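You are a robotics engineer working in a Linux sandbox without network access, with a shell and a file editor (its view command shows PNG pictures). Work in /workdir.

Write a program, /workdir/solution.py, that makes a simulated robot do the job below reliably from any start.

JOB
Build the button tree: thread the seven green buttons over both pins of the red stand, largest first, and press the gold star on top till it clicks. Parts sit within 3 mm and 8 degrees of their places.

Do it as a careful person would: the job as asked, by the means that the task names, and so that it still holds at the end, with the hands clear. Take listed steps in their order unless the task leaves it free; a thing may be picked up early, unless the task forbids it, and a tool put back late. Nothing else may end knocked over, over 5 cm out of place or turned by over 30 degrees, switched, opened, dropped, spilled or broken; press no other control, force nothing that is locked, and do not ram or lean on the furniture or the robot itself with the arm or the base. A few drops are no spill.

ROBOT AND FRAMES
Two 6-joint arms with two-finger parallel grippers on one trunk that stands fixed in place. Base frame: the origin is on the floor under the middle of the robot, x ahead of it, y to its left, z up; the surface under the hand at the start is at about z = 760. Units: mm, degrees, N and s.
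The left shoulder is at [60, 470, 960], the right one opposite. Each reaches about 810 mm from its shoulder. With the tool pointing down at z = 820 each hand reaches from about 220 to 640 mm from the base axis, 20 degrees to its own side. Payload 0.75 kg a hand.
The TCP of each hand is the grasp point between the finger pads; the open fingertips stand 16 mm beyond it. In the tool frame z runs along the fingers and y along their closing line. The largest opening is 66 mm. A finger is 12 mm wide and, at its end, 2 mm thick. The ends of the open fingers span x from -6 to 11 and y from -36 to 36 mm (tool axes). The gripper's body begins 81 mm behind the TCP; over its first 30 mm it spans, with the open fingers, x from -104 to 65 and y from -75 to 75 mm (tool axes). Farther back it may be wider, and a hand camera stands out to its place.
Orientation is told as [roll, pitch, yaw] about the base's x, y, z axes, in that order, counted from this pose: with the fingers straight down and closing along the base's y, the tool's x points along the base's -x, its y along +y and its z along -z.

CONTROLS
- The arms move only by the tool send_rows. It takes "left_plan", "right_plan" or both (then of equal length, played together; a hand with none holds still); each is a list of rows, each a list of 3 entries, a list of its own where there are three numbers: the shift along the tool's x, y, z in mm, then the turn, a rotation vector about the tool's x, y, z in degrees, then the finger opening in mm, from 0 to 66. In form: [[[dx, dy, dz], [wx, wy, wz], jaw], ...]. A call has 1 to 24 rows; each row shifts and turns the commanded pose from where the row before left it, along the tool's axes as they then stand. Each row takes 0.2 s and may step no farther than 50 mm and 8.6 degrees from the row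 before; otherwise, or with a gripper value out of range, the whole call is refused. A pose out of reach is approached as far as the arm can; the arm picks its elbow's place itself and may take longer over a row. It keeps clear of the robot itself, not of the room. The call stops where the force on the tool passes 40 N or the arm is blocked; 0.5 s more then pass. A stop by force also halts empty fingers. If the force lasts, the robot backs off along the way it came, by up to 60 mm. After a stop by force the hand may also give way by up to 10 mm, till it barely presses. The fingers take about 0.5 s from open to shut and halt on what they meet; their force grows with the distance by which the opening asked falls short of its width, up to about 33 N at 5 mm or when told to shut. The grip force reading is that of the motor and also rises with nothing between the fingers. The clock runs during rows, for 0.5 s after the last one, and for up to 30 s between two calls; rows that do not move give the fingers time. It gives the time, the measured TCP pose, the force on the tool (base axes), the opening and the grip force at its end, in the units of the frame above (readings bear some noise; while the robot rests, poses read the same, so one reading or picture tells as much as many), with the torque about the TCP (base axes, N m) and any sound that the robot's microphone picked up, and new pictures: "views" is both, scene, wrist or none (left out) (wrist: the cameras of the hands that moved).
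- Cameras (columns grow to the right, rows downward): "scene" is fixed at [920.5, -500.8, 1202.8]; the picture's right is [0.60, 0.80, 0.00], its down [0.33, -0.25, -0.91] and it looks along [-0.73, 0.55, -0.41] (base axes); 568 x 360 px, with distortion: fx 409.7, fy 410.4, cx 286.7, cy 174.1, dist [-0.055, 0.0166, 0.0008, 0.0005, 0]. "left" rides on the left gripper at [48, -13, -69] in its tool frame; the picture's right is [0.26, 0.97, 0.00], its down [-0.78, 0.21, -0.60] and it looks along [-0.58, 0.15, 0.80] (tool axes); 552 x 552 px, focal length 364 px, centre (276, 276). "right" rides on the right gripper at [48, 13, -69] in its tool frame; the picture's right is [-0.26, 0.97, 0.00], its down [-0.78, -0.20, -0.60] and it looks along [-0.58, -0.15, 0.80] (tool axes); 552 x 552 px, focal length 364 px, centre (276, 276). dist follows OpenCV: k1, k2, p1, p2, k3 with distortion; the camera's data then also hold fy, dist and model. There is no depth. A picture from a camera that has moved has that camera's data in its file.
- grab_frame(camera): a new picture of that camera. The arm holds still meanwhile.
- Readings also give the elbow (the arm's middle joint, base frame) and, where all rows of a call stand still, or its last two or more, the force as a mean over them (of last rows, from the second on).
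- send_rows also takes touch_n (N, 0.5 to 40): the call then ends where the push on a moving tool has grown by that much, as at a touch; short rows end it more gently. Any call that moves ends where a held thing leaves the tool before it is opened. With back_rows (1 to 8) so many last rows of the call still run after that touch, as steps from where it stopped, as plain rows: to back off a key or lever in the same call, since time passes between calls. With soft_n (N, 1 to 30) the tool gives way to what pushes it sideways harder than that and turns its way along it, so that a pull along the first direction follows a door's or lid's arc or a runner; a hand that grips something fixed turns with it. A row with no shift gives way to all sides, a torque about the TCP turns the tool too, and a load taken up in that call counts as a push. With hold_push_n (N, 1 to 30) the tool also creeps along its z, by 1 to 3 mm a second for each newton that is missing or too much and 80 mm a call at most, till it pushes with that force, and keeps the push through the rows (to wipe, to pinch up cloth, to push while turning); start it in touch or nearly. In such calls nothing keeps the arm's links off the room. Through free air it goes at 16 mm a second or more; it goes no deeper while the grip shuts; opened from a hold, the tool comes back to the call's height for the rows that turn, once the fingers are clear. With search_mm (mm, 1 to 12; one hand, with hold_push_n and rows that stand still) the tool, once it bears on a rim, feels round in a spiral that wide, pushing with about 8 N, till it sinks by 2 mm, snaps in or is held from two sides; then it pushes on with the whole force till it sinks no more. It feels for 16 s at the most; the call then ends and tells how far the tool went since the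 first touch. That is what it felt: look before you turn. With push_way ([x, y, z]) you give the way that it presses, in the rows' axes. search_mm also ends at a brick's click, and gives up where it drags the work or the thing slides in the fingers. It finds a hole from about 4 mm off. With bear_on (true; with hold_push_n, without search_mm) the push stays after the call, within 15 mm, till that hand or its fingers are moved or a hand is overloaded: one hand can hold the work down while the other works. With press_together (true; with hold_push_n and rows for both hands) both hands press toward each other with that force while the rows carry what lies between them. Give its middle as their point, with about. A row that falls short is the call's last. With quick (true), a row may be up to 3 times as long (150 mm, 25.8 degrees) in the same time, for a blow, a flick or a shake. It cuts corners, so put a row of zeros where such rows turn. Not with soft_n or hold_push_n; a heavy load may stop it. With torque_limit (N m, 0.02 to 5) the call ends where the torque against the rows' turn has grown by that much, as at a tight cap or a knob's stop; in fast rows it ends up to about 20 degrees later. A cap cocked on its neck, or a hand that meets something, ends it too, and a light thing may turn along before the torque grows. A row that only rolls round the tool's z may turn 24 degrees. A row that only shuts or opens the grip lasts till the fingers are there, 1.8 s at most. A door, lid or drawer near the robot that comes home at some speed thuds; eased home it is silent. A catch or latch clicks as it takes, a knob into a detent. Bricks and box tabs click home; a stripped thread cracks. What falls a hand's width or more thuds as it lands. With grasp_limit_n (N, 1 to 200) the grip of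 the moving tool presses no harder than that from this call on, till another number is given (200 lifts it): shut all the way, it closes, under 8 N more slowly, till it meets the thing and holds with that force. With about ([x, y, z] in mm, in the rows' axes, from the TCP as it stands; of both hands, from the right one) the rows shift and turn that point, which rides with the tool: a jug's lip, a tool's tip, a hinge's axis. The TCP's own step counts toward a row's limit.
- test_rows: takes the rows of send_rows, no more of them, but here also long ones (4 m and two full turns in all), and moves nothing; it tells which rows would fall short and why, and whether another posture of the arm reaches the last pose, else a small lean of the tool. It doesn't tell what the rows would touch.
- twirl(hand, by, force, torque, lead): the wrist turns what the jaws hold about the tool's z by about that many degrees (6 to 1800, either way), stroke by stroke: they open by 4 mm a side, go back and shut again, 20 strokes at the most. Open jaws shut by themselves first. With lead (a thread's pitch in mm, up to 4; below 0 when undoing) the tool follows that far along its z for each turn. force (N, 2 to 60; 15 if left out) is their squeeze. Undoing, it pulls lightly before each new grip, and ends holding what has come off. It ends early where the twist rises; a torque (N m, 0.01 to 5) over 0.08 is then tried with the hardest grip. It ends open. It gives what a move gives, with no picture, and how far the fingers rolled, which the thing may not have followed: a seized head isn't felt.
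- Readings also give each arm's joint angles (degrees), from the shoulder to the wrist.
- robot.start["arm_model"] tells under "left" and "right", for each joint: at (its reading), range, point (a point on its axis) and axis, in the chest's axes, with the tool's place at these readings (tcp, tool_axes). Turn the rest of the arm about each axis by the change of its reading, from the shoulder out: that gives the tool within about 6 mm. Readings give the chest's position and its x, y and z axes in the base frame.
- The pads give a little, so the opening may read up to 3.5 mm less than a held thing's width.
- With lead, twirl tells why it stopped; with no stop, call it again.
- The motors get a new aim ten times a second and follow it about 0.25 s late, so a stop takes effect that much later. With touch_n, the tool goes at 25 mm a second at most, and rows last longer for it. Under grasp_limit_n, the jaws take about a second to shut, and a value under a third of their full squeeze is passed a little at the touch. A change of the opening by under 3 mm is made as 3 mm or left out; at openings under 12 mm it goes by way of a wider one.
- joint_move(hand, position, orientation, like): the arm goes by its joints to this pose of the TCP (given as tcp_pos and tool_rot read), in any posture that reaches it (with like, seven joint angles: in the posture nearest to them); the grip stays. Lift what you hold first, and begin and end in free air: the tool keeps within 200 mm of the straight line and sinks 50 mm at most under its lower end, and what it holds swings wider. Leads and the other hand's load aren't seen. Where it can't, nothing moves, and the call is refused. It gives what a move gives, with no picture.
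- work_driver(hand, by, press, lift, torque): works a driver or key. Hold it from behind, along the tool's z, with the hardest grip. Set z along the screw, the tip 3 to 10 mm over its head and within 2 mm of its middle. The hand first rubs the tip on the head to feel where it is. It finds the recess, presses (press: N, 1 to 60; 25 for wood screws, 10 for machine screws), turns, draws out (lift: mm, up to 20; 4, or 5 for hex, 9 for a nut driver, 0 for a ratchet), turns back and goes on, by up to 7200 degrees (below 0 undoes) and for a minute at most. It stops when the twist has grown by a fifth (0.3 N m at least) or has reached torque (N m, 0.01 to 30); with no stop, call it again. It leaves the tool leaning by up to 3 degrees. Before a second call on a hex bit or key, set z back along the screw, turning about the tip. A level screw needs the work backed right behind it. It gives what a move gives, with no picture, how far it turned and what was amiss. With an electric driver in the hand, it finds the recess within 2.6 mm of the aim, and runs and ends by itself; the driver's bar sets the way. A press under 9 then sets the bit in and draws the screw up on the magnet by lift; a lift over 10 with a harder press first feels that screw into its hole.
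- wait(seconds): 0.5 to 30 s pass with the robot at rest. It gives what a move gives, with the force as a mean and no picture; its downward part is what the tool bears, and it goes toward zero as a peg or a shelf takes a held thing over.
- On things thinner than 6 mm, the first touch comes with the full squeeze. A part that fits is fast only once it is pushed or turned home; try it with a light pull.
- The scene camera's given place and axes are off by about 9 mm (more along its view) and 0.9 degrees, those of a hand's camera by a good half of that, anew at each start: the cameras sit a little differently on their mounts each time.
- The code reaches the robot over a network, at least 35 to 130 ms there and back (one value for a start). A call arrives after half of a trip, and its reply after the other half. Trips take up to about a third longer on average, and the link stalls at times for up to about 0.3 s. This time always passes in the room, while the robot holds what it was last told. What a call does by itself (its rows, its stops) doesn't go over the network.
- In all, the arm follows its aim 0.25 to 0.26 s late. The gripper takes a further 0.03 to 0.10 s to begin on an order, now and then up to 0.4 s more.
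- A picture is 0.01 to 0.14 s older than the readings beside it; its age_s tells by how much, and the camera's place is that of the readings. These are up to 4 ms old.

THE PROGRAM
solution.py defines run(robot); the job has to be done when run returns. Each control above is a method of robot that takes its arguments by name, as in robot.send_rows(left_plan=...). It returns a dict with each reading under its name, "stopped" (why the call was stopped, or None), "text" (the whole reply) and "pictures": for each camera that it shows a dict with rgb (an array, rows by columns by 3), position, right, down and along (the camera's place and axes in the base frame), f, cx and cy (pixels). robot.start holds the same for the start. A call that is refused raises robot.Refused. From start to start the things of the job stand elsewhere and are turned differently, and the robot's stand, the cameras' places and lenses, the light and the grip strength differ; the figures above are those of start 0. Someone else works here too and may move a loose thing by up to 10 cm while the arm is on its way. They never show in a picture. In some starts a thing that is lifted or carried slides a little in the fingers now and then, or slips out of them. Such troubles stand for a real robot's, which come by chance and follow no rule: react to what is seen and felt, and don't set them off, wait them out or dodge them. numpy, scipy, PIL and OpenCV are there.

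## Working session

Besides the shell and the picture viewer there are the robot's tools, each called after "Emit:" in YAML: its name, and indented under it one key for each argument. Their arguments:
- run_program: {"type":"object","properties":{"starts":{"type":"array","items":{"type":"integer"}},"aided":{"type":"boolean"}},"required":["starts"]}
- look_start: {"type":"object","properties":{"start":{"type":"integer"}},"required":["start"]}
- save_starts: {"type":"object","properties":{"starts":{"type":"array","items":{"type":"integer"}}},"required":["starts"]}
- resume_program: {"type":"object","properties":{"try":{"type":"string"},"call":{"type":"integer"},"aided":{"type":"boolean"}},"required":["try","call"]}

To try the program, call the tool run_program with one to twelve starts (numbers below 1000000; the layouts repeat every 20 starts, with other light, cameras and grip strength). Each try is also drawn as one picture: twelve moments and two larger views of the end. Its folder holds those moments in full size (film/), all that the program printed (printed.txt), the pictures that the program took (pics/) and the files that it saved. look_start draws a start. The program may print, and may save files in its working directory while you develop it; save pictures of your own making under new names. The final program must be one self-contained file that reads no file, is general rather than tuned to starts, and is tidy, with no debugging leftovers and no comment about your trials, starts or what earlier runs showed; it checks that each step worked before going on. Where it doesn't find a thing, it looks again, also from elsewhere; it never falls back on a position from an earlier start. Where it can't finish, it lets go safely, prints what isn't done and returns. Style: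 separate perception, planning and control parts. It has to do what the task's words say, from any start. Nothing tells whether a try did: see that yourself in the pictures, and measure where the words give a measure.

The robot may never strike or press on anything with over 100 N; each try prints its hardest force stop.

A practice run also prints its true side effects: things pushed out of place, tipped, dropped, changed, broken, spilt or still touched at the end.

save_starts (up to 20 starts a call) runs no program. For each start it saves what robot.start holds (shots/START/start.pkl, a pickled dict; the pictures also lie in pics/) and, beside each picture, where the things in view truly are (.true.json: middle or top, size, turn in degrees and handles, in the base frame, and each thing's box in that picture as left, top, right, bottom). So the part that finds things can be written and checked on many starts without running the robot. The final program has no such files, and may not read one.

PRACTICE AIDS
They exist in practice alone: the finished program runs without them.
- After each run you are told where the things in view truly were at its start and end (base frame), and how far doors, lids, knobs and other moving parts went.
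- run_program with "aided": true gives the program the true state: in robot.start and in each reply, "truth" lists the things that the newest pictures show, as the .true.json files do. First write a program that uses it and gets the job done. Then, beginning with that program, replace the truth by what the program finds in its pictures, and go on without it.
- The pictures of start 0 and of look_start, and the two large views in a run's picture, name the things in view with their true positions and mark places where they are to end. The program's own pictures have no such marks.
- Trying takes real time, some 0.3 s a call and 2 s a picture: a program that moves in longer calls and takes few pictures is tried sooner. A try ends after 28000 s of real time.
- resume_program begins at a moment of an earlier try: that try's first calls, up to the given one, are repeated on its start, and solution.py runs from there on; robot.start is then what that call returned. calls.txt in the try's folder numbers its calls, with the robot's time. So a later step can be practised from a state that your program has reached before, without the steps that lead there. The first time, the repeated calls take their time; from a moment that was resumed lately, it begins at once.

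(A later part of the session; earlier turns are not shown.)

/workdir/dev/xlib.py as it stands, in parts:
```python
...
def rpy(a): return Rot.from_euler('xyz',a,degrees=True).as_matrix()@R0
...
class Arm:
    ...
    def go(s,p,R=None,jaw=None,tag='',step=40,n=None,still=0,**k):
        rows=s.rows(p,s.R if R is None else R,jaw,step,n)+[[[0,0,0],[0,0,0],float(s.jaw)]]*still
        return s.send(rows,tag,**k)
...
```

Emit:
run_program:
  starts: [0]
  aided: true

```text
start 0: the program ran to its end; ended at 62 s after 73 calls; force stops 0; side effects: none; picture: runs/003_start0/film.png
truly, at the start (base frame, mm): jumbo button middle [423.0, 32.0, 774.0], turned -89.0 degrees; jumbo button middle [544.0, -188.0, 771.0], turned 97.0 degrees; jumbo button middle [350.0, -37.0, 774.0], turned 111.0 degrees; jumbo button middle [375.0, -306.0, 774.0], turned -64.0 degrees; jumbo button middle [392.0, 180.0, 774.0], turned -129.0 degrees; jumbo button middle [533.0, -34.0, 773.0], turned 106.0 degrees; jumbo button middle [342.0, -95.0, 774.0], turned -166.0 degrees; star topper middle [350.0, -178.0, 779.0], turned -154.0 degrees; tree stand middle [465.0, -100.0, 842.0], turned -90.0 degrees; button tree board middle [425.0, -100.0, 769.0], turned -90.0 degrees
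truly, at the end (base frame, mm): jumbo button middle [423.0, 32.0, 774.0], turned -89.0 degrees; jumbo button middle [544.0, -188.0, 771.0], turned 97.0 degrees; jumbo button middle [350.0, -37.0, 774.0], turned 111.0 degrees; jumbo button middle [375.0, -306.0, 774.0], turned -64.0 degrees; jumbo button middle [392.0, 180.0, 774.0], turned -129.0 degrees; jumbo button middle [533.0, -34.0, 773.0], turned 106.0 degrees; jumbo button middle [342.0, -95.0, 774.0], turned -166.0 degrees; star topper middle [350.0, -178.0, 779.0], turned -154.0 degrees; button tree board middle [425.0, -100.0, 769.0], turned -90.0 degrees; tree stand middle [465.0, -100.0, 842.0], turned -90.0 degrees; paper top hat middle [681.0, -99.0, 764.0], turned -3.0 degrees; white card scrap middle [695.0, -99.0, 762.0], its own corners [[665.0, -36.0, 762.0], [660.0, -163.0, 762.0], [733.0, -162.0, 762.0], [731.0, -35.0, 762.0]], 100% lying open; foam square sheet middle [639.0, 80.0, 763.0], turned -73.0 degrees; grid mat middle [752.0, -100.0, 761.0], turned -90.0 degrees; clear tape runner cap middle [728.0, 19.0, 768.0], turned 46.0 degrees
2, 30.3, 0.0, 58.1, 0.3, 91.2, 46.9] F [2.2, 1.8, 4.3] gap 66.0 0.1 
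step2-1    t=46.3 cmd [ 400.  -100.   992.5] [0. 0. 0.] err [1.8 0.  3.8] [ 0.4 -0.1  0.2] q [47.2, 30.3, 0.0, 58.3, 0.3, 91.1, 46.9] F [2.8, 2.5, 3.3] gap 66.0 0.0 
step2+1    t=47.1 cmd [ 400. -100.  994.] [0. 0. 0.] err [ 1.  -0.8  0.9] [0.1 0.2 0.2] q [47.2, 30.3, 0.0, 58.7, 0.3, 91.1, 46.9] F [-3.2, -4.3, -1.1] gap 66.0 0.0 
step2+1    t=47.8 cmd [ 400.  -100.   995.5] [0. 0. 0.] err [ 0.6 -1.3 -0.7] [-0.   0.4  0.2] q [47.2, 30.3, 0.0, 58.6, 0.3, 91.3, 46.9] F [-6.4, -7.3, -4.2] gap 66.0 0.0 
step2+1    t=48.6 cmd [ 400. -100.  997.] [0. 0. 0.] err [ 0.1 -1.3 -1. ] [-0.1  0.4  0.2] q [47.2, 30.3, 0.0, 58.4, 0.3, 91.6, 46.9] F [-7.6, -8.9, -3.7] gap 66.0 0.2 
step2+1    t=49.4 cmd [ 400.  -100.   998.5] [0. 0. 0.] err [ 0.2 -1.4 -0.8] [-0.1  0.4  0.2] q [47.2, 30.3, 0.0, 58.0, 0.3, 92.0, 46.9] F [-7.6, -8.9, -4.2] gap 66.0 0.0 
step2+1    t=50.1 cmd [ 400. -100. 1000.] [0. 0. 0.] err [ 0.2 -1.4 -1.7] [-0.1  0.4  0.3] q [47.2, 30.4, 0.0, 57.9, 0.3, 92.1, 46.9] F [-6.7, -8.0, -3.6] gap 66.0 0.1 
above      t=51.1 cmd [ 465. -100.  960.] [0. 0. 0.] err [-2.8  1.3 -1.4] [ 0.   0.4 -0.2] q [42.6, 43.4, 0.0, 42.6, 0.3, 94.4, 42.7] F [-11.4, -12.2, -3.7] gap 66.0 0.1 
above      t=52.5 cmd [ 430. -100.  940.] [  0. -25.   0.] err [ 0.1  1.7 -9. ] [-0.5  1.   0.2] q [52.3, 26.2, 0.0, 81.2, -22.1, 59.8, 61.0] F [7.4, 10.1, -1.0] gap 66.0 0.1 
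above      t=54.5 cmd [ 440. -100.  950.] [0. 0. 0.] err [-1.8  1.2  1. ] [-0.   0.2  0.1] q [44.4, 37.8, 0.0, 54.1, 0.2, 88.3, 44.3] F [-11.3, -10.7, -2.4] gap 25.0 0.0 
above      t=56.1 cmd [ 440. -100.  950.] [0. 0. 0.] err [-1.7  1.9  0.9] [0.1 0.1 0.1] q [44.4, 37.8, 0.0, 54.1, 0.2, 88.1, 44.3] F [-1.2, -1.6, 1.2] gap 0.0 25.5 
above      t=57.5 cmd [ 400. -250.  950.] [0. 0. 0.] err [-0.3  3.  -2.8] [-0.1  0.7 -0.2] q [33.1, 12.5, 0.0, 95.6, 0.3, 72.5, 33.2] F [7.1, 4.8, -0.4] gap 66.0 0.0 
btn        t=58.8 cmd [ 375. -306.  820.] [0. 0. 0.] err [0.2 4.9 3.7] [ 0.6 -0.3  0.1] q [28.0, 16.0, 0.0, 118.0, 0.6, 45.5, 27.4] F [-0.3, 1.3, 2.8] gap 66.0 0.2 
x          t=60.2 cmd [ 350. -200.  900.] [0. 0. 0.] err [-3.3 -4.  -5.1] [-0.3  0.7  0.2] q [42.7, 13.9, 0.0, 104.5, 0.3, 62.5, 42.3] F [-0.1, -0.8, -3.6] gap 66.0 0.1 
star       t=61.4 cmd [ 340. -190.  820.] [0. 0. 0.] err [2.7 1.3 4.4] [ 0.5 -0.3  0. ] q [44.8, 21.8, 0.0, 108.1, 0.2, 49.6, 44.5] F [1.3, -0.6, 3.0] gap 66.0 0.0 
dict_keys(['stopped', 'text', 'taken', 'truth', 'pictures']) taken
```

```bash
cd /workdir; ls -R runs/003_start0 | head -60; cat runs/003_start0/printed.txt | cut -c1-200 | head -85; cat runs/003_start0/calls.txt | head -5
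```

```text
runs/003_start0:
calls.txt
film
film.png
log.pkl
pics
printed.txt
solution.py

runs/003_start0/film:
00_0s.png
01_7s.png
02_12s.png
03_23s.png
04_29s.png
05_39s.png
06_45s.png
07_51s.png
08_52s.png
09_56s.png
10_59s.png
11_62s.png

runs/003_start0/pics:
000_left.json
000_left.png
000_right.json
000_right.png
000_scene.json
000_scene.png
001_right.json
001_right.png
001_scene.json
001_scene.png
074_right.json
074_right.png
074_scene.json
074_scene.png
075_right.json
075_right.png
075_scene.json
075_scene.png
076_right.json
076_right.png
076_scene.json
076_scene.png
077_right.json
077_right.png
077_scene.json
077_scene.png
079_right.json
079_right.png
079_scene.json
079_scene.png
081_right.json
081_right.png
081_scene.json
081_scene.png
082_right.json
082_right.png
/workdir/runs/003_start0 ['.link', 'solution.py', 'printed.txt', 'pics']
go         t=1.6 cmd [ 400. -100. 1000.] [0. 0. 0.] err [-2.9 -2.3  0.9] [-0.1  0.4  0. ] q [47.4, 29.7, 0.0, 58.5, 0.2, 92.2, 47.4] F [-9.7, -9.0, -4.1] gap 66.0 0.1 
time_s: 1.6
left_tcp_pos: [265.8, 116.6, 1070.3]
left_tool_rot: [1.1, 0.7, -0.2]
left_force: [-0.8, 1.6, -0.7]
left_ft_torque: [-0.04, -0.05, 0.03]
left_finger_gap: 66.0
left_grip_force: 0.1
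left_joint angles: [59.8, 10.8, 0.0, 74.1, 0.0, 96.4, 59.5]
left_elbow: [118.0, 371.0, 1243.0]
right_tcp_pos: [397.1, -102.3, 1000.9]
right_tool_rot: [-0.1, 0.4, 0.0]
right_force: [-9.7, -9.0, -4.1]
right_ft_torque: [-0.04, 0.07, -0.15]
right_finger_gap: 66.0
right_grip_force: 0.1
right_joint angles: [47.4, 29.7, 0.0, 58.5, 0.2, 92.2, 47.4]
right_elbow: [196.0, -323.0, 1191.0]
right joints allow a turn about the tool's z of: [120.0, -220.0]
chest position: [-0.1, -0.1, 960.0]
chest axes: [[1.0, 0.0, 0.0], [0.0, 1.0, 0.0], [0.0, 0.0, 1.0]]
dict_keys(['stopped', 'text', 'time_s', 'left_tcp_pos', 'left_tool_rot', 'left_force', 'left_ft_torque', 'left_finger_gap', 'left_grip_force', 'left_joint angles', 'left_elbow', 'right_tcp_pos', 'righ
still      t=2.4 cmd [ 400. -100. 1000.] [0. 0. 0.] err [-2.4 -1.8  0.9] [0.  0.3 0. ] q [47.4, 29.8, 0.0, 58.3, 0.2, 92.2, 47.3] F [-8.1, -9.1, -2.7] gap 66.0 0.1 
still      t=3.1 cmd [ 400. -100. 1000.] [0. 0. 0.] err [-2.1 -1.6  1.2] [0.  0.3 0. ] q [47.4, 29.8, 0.0, 58.3, 0.2, 92.2, 47.3] F [-8.6, -8.2, -3.7] gap 66.0 0.0 
still      t=3.9 cmd [ 400. -100. 1000.] [0. 0. 0.] err [-2.  -1.6  1.2] [0.  0.3 0. ] q [47.4, 29.8, 0.0, 58.2, 0.2, 92.2, 47.3] F [-8.1, -8.7, -2.5] gap 66.0 0.0 
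step0+1    t=4.7 cmd [ 401.5 -100.  1000. ] [0. 0. 0.] err [-2.7 -0.7  0.9] [-0.   0.2  0.1] q [47.4, 30.0, 0.0, 57.9, 0.2, 92.2, 47.2] F [-9.3, -9.8, -4.9] gap 66.0 0.0 
step0+1    t=5.4 cmd [ 403. -100. 1000.] [0. 0. 0.] err [-3.5  0.1  0.4] [0.1 0.2 0.2] q [47.4, 30.4, 0.0, 57.5, 0.2, 92.3, 47.1] F [-9.8, -9.9, -4.2] gap 66.0 0.1 
step0+1    t=6.2 cmd [ 404.5 -100.  1000. ] [0. 0. 0.] err [-3.7  1.3  1.2] [0.1 0.2 0.2] q [47.4, 30.7, 0.0, 56.7, 0.2, 92.7, 47.1] F [-9.8, -9.9, -4.7] gap 66.0 0.1 
step0+1    t=7.0 cmd [ 406. -100. 1000.] [0. 0. 0.] err [-2.5  1.   0.4] [0.1 0.2 0.2] q [47.1, 31.2, 0.0, 56.0, 0.2, 92.9, 46.9] F [-10.3, -9.2, -3.8] gap 66.0 0.1 
step0+1    t=7.7 cmd [ 407.5 -100.  1000. ] [0. 0. 0.] err [-3.6  1.2  0.7] [-0.   0.3  0.2] q [47.1, 31.4, 0.0, 55.7, 0.2, 93.1, 46.9] F [-10.1, -9.7, -4.4] gap 66.0 0.1 
step0-1    t=8.5 cmd [ 406. -100. 1000.] [0. 0. 0.] err [-2.   1.3  0.7] [0.1 0.2 0.2] q [47.1, 31.4, 0.0, 55.7, 0.2, 93.0, 46.8] F [-2.8, -2.8, 0.6] gap 66.0 0.1 
step0-1    t=9.3 cmd [ 404.5 -100.  1000. ] [0. 0. 0.] err [-0.1  1.6  0.6] [0.2 0.1 0.2] q [47.1, 31.4, 0.0, 55.7, 0.2, 92.9, 46.8] F [3.7, 3.7, 3.5] gap 66.0 0.1 
step0-1    t=10.0 cmd [ 403. -100. 1000.] [0. 0. 0.] err [ 1.2  1.4 -0.5] [0.1 0.2 0.2] q [47.1, 31.4, 0.0, 55.9, 0.2, 92.7, 46.8] F [4.3, 4.4, 3.2] gap 66.0 0.0 
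step0-1    t=10.8 cmd [ 401.5 -100.  1000. ] [0. 0. 0.] err [ 2.   0.8 -3.4] [-0.1  0.4  0.2] q [47.1, 31.4, 0.0, 56.5, 0.2, 92.6, 46.8] F [8.1, 8.0, 2.9] gap 66.0 0.0 
step0-1    t=11.6 cmd [ 400. -100. 1000.] [0. 0. 0.] err [ 3.3  0.8 -4.5] [-0.2  0.5  0.2] q [47.1, 31.3, 0.0, 56.8, 0.2, 92.4, 46.8] F [8.2, 8.3, 2.0] gap 66.0 0.1 
step0-1    t=12.3 cmd [ 398.5 -100.  1000. ] [0. 0. 0.] err [ 3.9 -0.1 -7.1] [-0.5  0.7  0.2] q [47.1, 31.3, 0.0, 57.2, 0.2, 92.3, 46.9] F [10.7, 11.0, 3.2] gap 66.0 0.0 
step0-1    t=13.1 cmd [ 397. -100. 1000.] [0. 0. 0.] err [ 3.4 -0.4 -8.1] [-0.5  0.8  0.2] q [47.2, 31.1, 0.0, 57.9, 0.3, 92.0, 47.0] F [11.9, 10.5, 2.0] gap 66.0 0.0 
step0-1    t=13.9 cmd [ 395.5 -100.  1000. ] [0. 0. 0.] err [ 3.9 -0.3 -7.9] [-0.5  0.8  0.2] q [47.3, 30.9, 0.0, 58.1, 0.3, 91.9, 47.1] F [11.1, 11.5, 2.6] gap 66.0 0.0 
step0-1    t=14.7 cmd [ 394. -100. 1000.] [0. 0. 0.] err [ 3.8  0.1 -7.4] [-0.5  0.8  0.2] q [47.5, 30.8, 0.0, 58.3, 0.3, 91.8, 47.3] F [11.9, 11.1, 2.6] gap 66.0 0.0 
step0-1    t=15.4 cmd [ 392.5 -100.  1000. ] [0. 0. 0.] err [ 3.8 -0.4 -8.3] [-0.5  0.8  0.2] q [47.6, 30.3, 0.0, 59.2, 0.3, 91.4, 47.4] F [11.4, 11.6, 2.9] gap 66.0 0.2 
step0+1    t=16.2 cmd [ 394. -100. 1000.] [0. 0. 0.] err [ 2.1 -0.3 -8. ] [-0.5  0.8  0.2] q [47.6, 30.3, 0.0, 59.2, 0.3, 91.5, 47.4] F [6.1, 4.9, -0.5] gap 66.0 0.1 
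step0+1    t=16.9 cmd [ 395.5 -100.  1000. ] [0. 0. 0.] err [ 0.5 -0.3 -5.9] [-0.5  0.8  0.2] q [47.6, 30.3, 0.0, 58.8, 0.3, 91.8, 47.4] F [-4.2, -4.5, -4.4] gap 66.0 0.1 
step0+1    t=17.7 cmd [ 397. -100. 1000.] [0. 0. 0.] err [-1.  -0.3 -5.7] [-0.5  0.7  0.2] q [47.6, 30.3, 0.0, 58.8, 0.3, 91.8, 47.4] F [-2.8, -4.4, -4.2] gap 66.0 0.1 
step0+1    t=18.5 cmd [ 398.5 -100.  1000. ] [0. 0. 0.] err [-1.5  0.8 -3.4] [-0.2  0.5  0.2] q [47.6, 30.3, 0.0, 58.3, 0.3, 91.9, 47.4] F [-6.4, -6.2, -4.0] gap 66.0 0.0 
step0+1    t=19.2 cmd [ 400. -100. 1000.] [0. 0. 0.] err [-2.4  1.5 -0.2] [-0.   0.3  0.2] q [47.6, 30.3, 0.0, 57.6, 0.3, 92.2, 47.4] F [-9.5, -9.2, -3.4] gap 66.0 0.1 
step1+1    t=20.0 cmd [ 400.   -98.5 1000. ] [0. 0. 0.] err [-1.4  1.   0.9] [0.1 0.2 0.2] q [47.6, 30.6, 0.0, 57.1, 0.3, 92.5, 47.4] F [-10.2, -10.4, -3.1] gap 66.0 0.2 
step1+1    t=20.8 cmd [ 400.  -97. 1000.] [0. 0. 0.] err [-1.2 -0.3  0.7] [0.1 0.2 0.2] q [47.6, 30.6, 0.0, 57.0, 0.3, 92.5, 47.4] F [-9.1, -10.1, -2.9] gap 66.0 0.0 
step1+1    t=21.6 cmd [ 400.   -95.5 1000. ] [0. 0. 0.] err [-0.2 -1.1  1.3] [0.1 0.2 0.2] q [47.6, 31.0, 0.0, 56.3, 0.3, 92.8, 47.4] F [-8.5, -8.7, -2.8] gap 66.0 0.1 
step1+1    t=22.4 cmd [ 400.  -94. 1000.] [0. 0. 0.] err [ 0.2 -1.8  0.7] [0.1 0.2 0.2] q [47.6, 31.3, 0.0, 55.9, 0.3, 93.0, 47.4] F [-9.5, -11.3, -4.3] gap 66.0 0.0 
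step1+1    t=23.1 cmd [ 400.   -92.5 1000. ] [0. 0. 0.] err [ 0.9 -2.6  0.1] [-0.   0.3  0.2] q [47.6, 31.5, 0.0, 55.6, 0.3, 93.1, 47.4] F [-9.1, -11.7, -4.1] gap 66.0 0.0 
step1-1    t=23.9 cmd [ 400.  -94. 1000.] [0. 0. 0.] err [ 0.9 -1.1  0.1] [-0.   0.3  0.2] q [47.6, 31.5, 0.0, 55.6, 0.3, 93.1, 47.4] F [-2.0, -2.7, -1.1] gap 66.0 0.0 
step1-1    t=24.8 cmd [ 400.   -95.5 1000. ] [0. 0. 0.] err [ 0.9  0.6 -0.6] [0.1 0.2 0.2] q [47.6, 31.5, 0.0, 55.7, 0.3, 92.9, 47.4] F [5.8, 4.9, 3.6] gap 66.0 0.1 
step1-1    t=25.5 cmd [ 400.  -97. 1000.] [0. 0. 0.] err [ 0.6  2.  -2.4] [-0.   0.3  0.2] q [47.6, 31.5, 0.0, 56.1, 0.3, 92.7, 47.4] F [5.7, 6.9, 2.5] gap 66.0 0.0 
step1-1    t=26.3 cmd [ 400.   -98.5 1000. ] [0. 0. 0.] err [ 0.1  2.8 -4.8] [-0.2  0.5  0.2] q [47.6, 31.5, 0.0, 56.6, 0.3, 92.4, 47.4] F [7.9, 9.5, 2.4] gap 66.0 0.1 
step1-1    t=27.1 cmd [ 400. -100. 1000.] [0. 0. 0.] err [-0.4  3.6 -6.1] [-0.4  0.6  0.2] q [47.6, 31.5, 0.0, 56.8, 0.3, 92.4, 47.4] F [9.4, 10.9, 2.8] gap 66.0 0.1 
step1-1    t=27.8 cmd [ 400.  -101.5 1000. ] [0. 0. 0.] err [-1.1  3.4 -8.5] [-0.6  0.8  0.2] q [47.6, 31.2, 0.0, 57.7, 0.3, 92.0, 47.3] F [10.4, 11.5, 1.5] gap 66.0 0.0 
step1-1    t=28.6 cmd [ 400. -103. 1000.] [0. 0. 0.] err [-1.7  4.  -8.2] [-0.5  0.8  0.2] q [47.5, 31.0, 0.0, 58.1, 0.3, 91.9, 47.3] F [10.6, 11.8, 3.1] gap 66.0 0.0 
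step1-1    t=29.3 cmd [ 400.  -104.5 1000. ] [0. 0. 0.] err [-0.9  3.6 -7.9] [-0.5  0.8  0.2] q [47.3, 30.7, 0.0, 58.5, 0.3, 91.7, 47.1] F [10.4, 12.7, 2.4] gap 66.0 0.0 
step1-1    t=30.2 cmd [ 400. -106. 1000.] [0. 0. 0.] err [-1.2  3.7 -7.7] [-0.5  0.8  0.2] q [47.3, 30.4, 0.0, 58.9, 0.3, 91.6, 47.0] F [10.9, 11.6, 2.2] gap 66.0 0.0 
step1-1    t=31.0 cmd [ 400.  -107.5 1000. ] [0. 0. 0.] err [-1.6  3.5 -7.8] [-0.5  0.8  0.2] q [47.2, 30.0, 0.0, 59.6, 0.3, 91.3, 46.9] F [10.0, 11.5, 2.9] gap 66.0 0.0 
step1+1    t=31.7 cmd [ 400. -106. 1000.] [0. 0. 0.] err [-1.5  1.7 -7.7] [-0.6  0.8  0.2] q [47.1, 30.0, 0.0, 59.6, 0.3, 91.4, 46.9] F [1.6, 3.8, -1.2] gap 66.0 0.1 
step1+1    t=32.5 cmd [ 400.  -104.5 1000. ] [0. 0. 0.] err [-1.5  0.2 -7.5] [-0.6  0.8  0.2] q [47.1, 30.0, 0.0, 59.6, 0.3, 91.4, 46.9] F [-0.7, 1.0, -2.5] gap 66.0 0.0 
step1+1    t=33.3 cmd [ 400. -103. 1000.] [0. 0. 0.] err [-0.9 -0.7 -4.7] [-0.3  0.6  0.2] q [47.1, 30.0, 0.0, 59.0, 0.3, 91.7, 46.9] F [-5.4, -6.1, -4.1] gap 66.0 0.1 
step1+1    t=34.0 cmd [ 400.  -101.5 1000. ] [0. 0. 0.] err [-0.2 -1.5 -2.7] [-0.2  0.5  0.2] q [47.1, 30.0, 0.0, 58.6, 0.3, 91.8, 46.9] F [-7.5, -8.0, -3.3] gap 66.0 0.0 
step1+1    t=34.8 cmd [ 400. -100. 1000.] [0. 0. 0.] err [ 0.2 -2.4 -0.5] [-0.   0.3  0.2] q [47.1, 30.1, 0.0, 58.2, 0.3, 92.0, 46.9] F [-9.1, -8.9, -3.6] gap 66.0 0.0 
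step2+1    t=35.6 cmd [ 400.  -100.  1001.5] [0. 0. 0.] err [ 0.  -2.4 -0.4] [-0.   0.3  0.2] q [47.1, 30.1, 0.0, 57.9, 0.3, 92.3, 46.9] F [-7.0, -8.6, -4.3] gap 66.0 0.0 
step2+1    t=36.3 cmd [ 400. -100. 1003.] [0. 0. 0.] err [ 0.3 -2.4 -0.3] [-0.   0.3  0.2] q [47.1, 30.1, 0.0, 57.5, 0.3, 92.6, 46.9] F [-9.0, -10.0, -3.9] gap 66.0 0.1 
step2+1    t=37.1 cmd [ 400.  -100.  1004.5] [0. 0. 0.] err [ 0.7 -1.7  1.1] [0.1 0.2 0.2] q [47.1, 30.2, 0.0, 56.7, 0.3, 93.2, 46.9] F [-8.6, -10.4, -3.9] gap 66.0 0.0 
step2+1    t=37.9 cmd [ 400. -100. 1006.] [0. 0. 0.] err [ 0.3 -2.  -0.3] [-0.   0.4  0.2] q [47.1, 30.3, 0.0, 56.6, 0.3, 93.4, 46.9] F [-6.5, -7.6, -4.0] gap 66.0 0.0 
step2+1    t=38.6 cmd [ 400.  -100.  1007.5] [0. 0. 0.] err [ 0.4 -1.9 -0.2] [-0.   0.3  0.2] q [47.1, 30.3, 0.0, 56.3, 0.3, 93.7, 46.9] F [-7.6, -9.9, -4.2] gap 66.0 0.1 
step2-1    t=39.4 cmd [ 400. -100. 1006.] [0. 0. 0.] err [ 0.7 -1.6  1.3] [0.1 0.3 0.2] q [47.1, 30.3, 0.0, 56.3, 0.3, 93.6, 46.9] F [-3.7, -4.9, -2.0] gap 66.0 0.1 
step2-1    t=40.2 cmd [ 400.  -100.  1004.5] [0. 0. 0.] err [ 1.4 -0.8  2.4] [0.3 0.  0.2] q [47.1, 30.3, 0.0, 56.3, 0.3, 93.2, 46.9] F [3.8, 1.9, 3.2] gap 66.0 0.1 
step2-1    t=41.0 cmd [ 400. -100. 1003.] [0. 0. 0.] err [ 1.7 -0.4  3. ] [ 0.4 -0.1  0.2] q [47.2, 30.3, 0.0, 56.5, 0.3, 92.9, 46.9] F [2.7, 2.1, 2.7] gap 66.0 0.0 
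step2-1    t=41.7 cmd [ 400.  -100.  1001.5] [0. 0. 0.] err [ 1.9 -0.1  4.2] [ 0.5 -0.1  0.2] q [47.2, 30.3, 0.0, 56.6, 0.3, 92.7, 46.9] F [2.5, 1.3, 2.9] gap 66.0 0.1 
step2-1    t=42.5 cmd [ 400. -100. 1000.] [0. 0. 0.] err [2.3 0.2 4.8] [ 0.6 -0.2  0.2] q [47.2, 30.3, 0.0, 56.7, 0.3, 92.5, 46.9] F [1.9, 0.7, 3.3] gap 66.0 0.0 
step2-1    t=43.2 cmd [ 400.  -100.   998.5] [0. 0. 0.] err [1.8 0.  3.4] [0.4 0.  0.2] q [47.2, 30.3, 0.0, 57.3, 0.3, 92.1, 46.9] F [2.6, 1.6, 3.1] gap 66.0 0.1 
step2-1    t=44.0 cmd [ 400. -100.  997.] [0. 0. 0.] err [ 1.6 -0.1  2.9] [0.4 0.  0.2] q [47.2, 30.3, 0.0, 57.7, 0.3, 91.8, 46.9] F [2.0, 2.1, 3.2] gap 66.0 0.0 
step2-1    t=44.8 cmd [ 400.  -100.   995.5] [0. 0. 0.] err [1.8 0.  3.7] [ 0.4 -0.1  0.2] q [47.2, 30.3, 0.0, 57.8, 0.3, 91.6, 46.9] F [2.2, 2.1, 4.7] gap 66.0 0.0 
step2-1    t=45.5 cmd [ 400. -100.  994.] [0. 0. 0.] err [1.9 0.2 3.2] [ 0.4 -0.1  0.2] q [47.2, 30.3, 0.0, 58.1, 0.3, 91.2, 46.9] F [2.2, 1.8, 4.3] gap 66.0 0.1 
step2-1    t=46.3 cmd [ 400.  -100.   992.5] [0. 0. 0.] err [1.8 0.  3.8] [ 0.4 -0.1  0.2] q [47.2, 30.3, 0.0, 58.3, 0.3, 91.1, 46.9] F [2.8, 2.5, 3.3] gap 66.0 0.0 
step2+1    t=47.1 cmd [ 400. -100.  994.] [0. 0. 0.] err [ 1.  -0.8  0.9] [0.1 0.2 0.2] q [47.2, 30.3, 0.0, 58.7, 0.3, 91.1, 46.9] F [-3.2, -4.3, -1.1] gap 66.0 0.0 
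step2+1    t=47.8 cmd [ 400.  -100.   995.5] [0. 0. 0.] err [ 0.6 -1.3 -0.7] [-0.   0.4  0.2] q [47.2, 30.3, 0.0, 58.6, 0.3, 91.3, 46.9] F [-6.4, -7.3, -4.2] gap 66.0 0.0 
step2+1    t=48.6 cmd [ 400. -100.  997.] [0. 0. 0.] err [ 0.1 -1.3 -1. ] [-0.1  0.4  0.2] q [47.2, 30.3, 0.0, 58.4, 0.3, 91.6, 46.9] F [-7.6, -8.9, -3.7] gap 66.0 0.2 
step2+1    t=49.4 cmd [ 400.  -100.   998.5] [0. 0. 0.] err [ 0.2 -1.4 -0.8] [-0.1  0.4  0.2] q [47.2, 30.3, 0.0, 58.0, 0.3, 92.0, 46.9] F [-7.6, -8.9, -4.2] gap 66.0 0.0 
1 1.6 s send_rows
2 2.4 s send_rows
3 3.1 s send_rows
4 3.9 s send_rows
5 4.7 s send_rows
```

View /workdir/runs/003_start0/film.png

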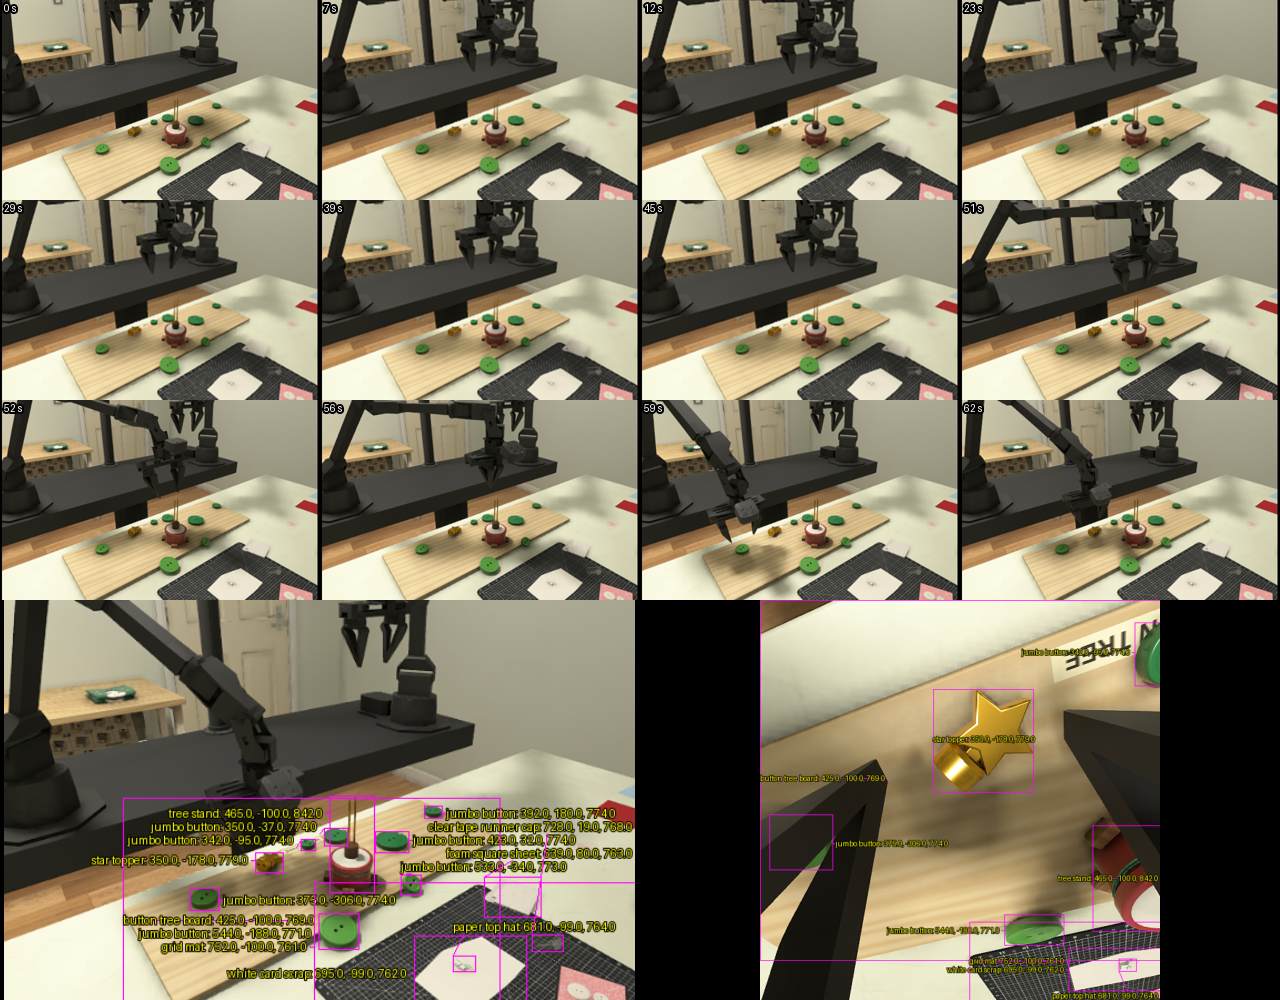

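```bash
cd /workdir; cat > dev/mont.py <<'E'
import sys,cv2,numpy as np
out=sys.argv[1]; cols=int(sys.argv[2]); fs=sys.argv[3:]
T=[]
for f in fs:
    im=cv2.imread(f)
    if im.shape[0]!=552:
        c=np.zeros((552,552,3),np.uint8); h=min(552,im.shape[0]); c[:h]=im[:h,:552]; im=c
    cv2.putText(im,f.split('/')[-1],(4,16),0,0.55,(0,255,255),1); T.append(im)
while len(T)%cols: T.append(np.zeros_like(T[0]))
cv2.imwrite(out,np.vstack([np.hstack(T[i:i+cols]) for i in range(0,len(T),cols)]))
E
P=runs/003_start0/pics; python3 dev/mont.py dev/m.png 3 $P/074_right.png $P/075_right.png $P/076_right.png $P/077_right.png $P/079_right.png $P/081_right.png
```

```text
(no output)
```

View /workdir/dev/m.png

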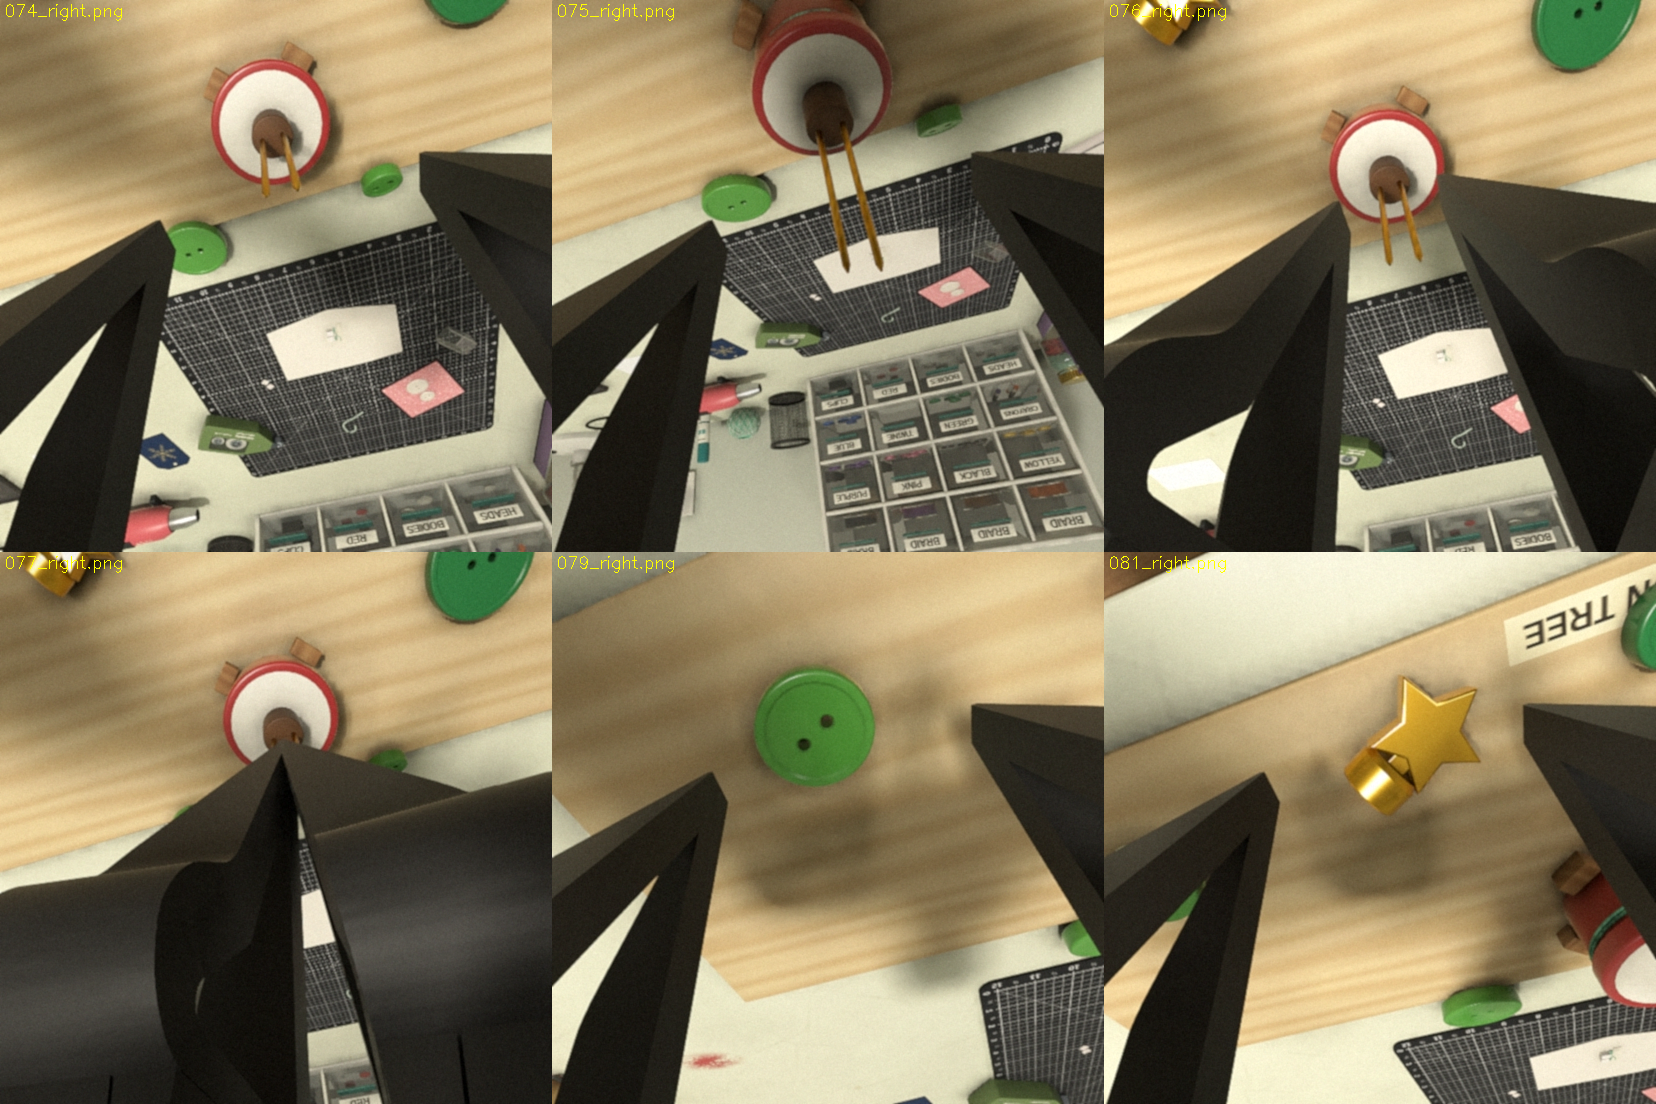

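```bash
cd /workdir; cat > dev/zoom.py <<'E'
import sys,cv2,numpy as np
# zoom.py out file x y half [file x y half ...]
a=sys.argv[2:]; T=[]
for i in range(0,len(a),4):
    im=cv2.imread(a[i]); x,y,h=map(int,a[i+1:i+4])
    im=cv2.copyMakeBorder(im,h,h,h,h,cv2.BORDER_CONSTANT)
    T.append(cv2.resize(im[y:y+2*h,x:x+2*h],(500,500),interpolation=cv2.INTER_CUBIC))
while len(T)%3 and len(T)>3: T.append(np.zeros_like(T[0]))
cv2.imwrite(sys.argv[1],np.vstack([np.hstack(T[i:i+3]) for i in range(0,len(T),3)]))
E
P=runs/003_start0/pics; python3 dev/zoom.py dev/m.png $P/075_right.png 310 250 35 $P/075_right.png 275 120 45 $P/079_right.png 262 175 70 $P/081_right.png 310 195 80 $P/076_right.png 295 240 35 $P/075_right.png 185 198 45
```

```text
(no output)
```

View /workdir/dev/m.png

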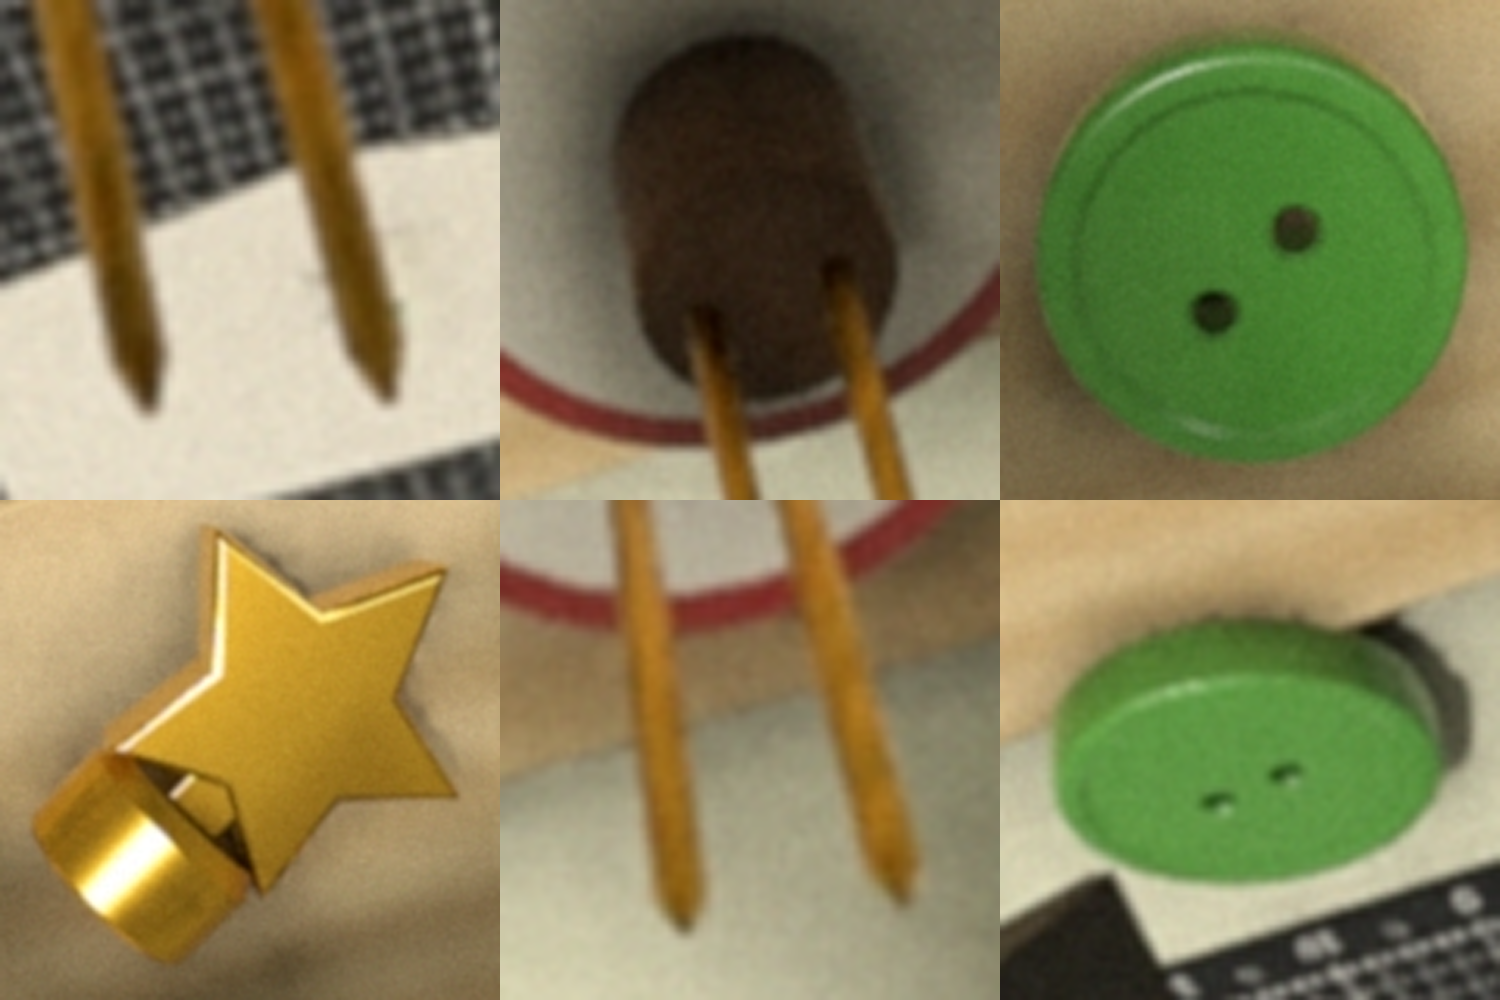

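```bash
cd /workdir; cat > solution.py <<'E'
import sys,os
sys.path.insert(0,'/workdir/dev')
from xlib import *
def run(robot):
    log=[]
    T={t['name']:t for t in robot.start['truth']} if isinstance(robot.start['truth'],list) else None
    if T is None: print(robot.start['truth'])
    S=np.array(T['tree stand']['centre']); S[2]=915
    rng=np.random.default_rng(1)
    for side,sg in (('right',-1),('left',1)):
        A=Arm(robot,side,log); B=Arm(robot,'left' if sg<0 else 'right',log)
        if sg>0: B=keep; A=keepB
        B.go([330,-sg*380,1050],rpy([0,0,0]),tag='park')
        A.go(S+[-60,0,100],rpy([0,0,0]),tag='pre',views='wrist')
        for yaw in (0,-40,40,-80,80):
            for pitch in (0,-25,20):
                R=Rot.from_euler('z',yaw,degrees=True).as_matrix()@rpy([0,pitch,0])
                off=R@np.array([10,0,0])
                A.go(S+off+[0,0,45],R,tag='view',views='wrist',still=1)
        A.go(S+[0,0,40],rpy([0,0,0]),tag='view',views='wrist',still=1)
        for k in range(16):
            d=rng.normal(size=3); d*=12/np.linalg.norm(d)
            A.go(S+[0,0,45]+d,rpy(rng.normal(size=3)*3),tag='away')
            A.go(S+[0,0,40],rpy([0,0,0]),tag='back',views='wrist',still=1)
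        for k in range(8):
            p=np.array([rng.uniform(280,480),S[1]+sg*rng.uniform(-100,250),rng.uniform(960,1020)])
            A.go(p,rpy([0,rng.uniform(-10,20),rng.uniform(-60,60)]),tag='far',views='wrist',still=1)
        keep=A; keepB=B
    pickle.dump(log,open('log.pkl','wb'))
E
```

```text
(no output)
```

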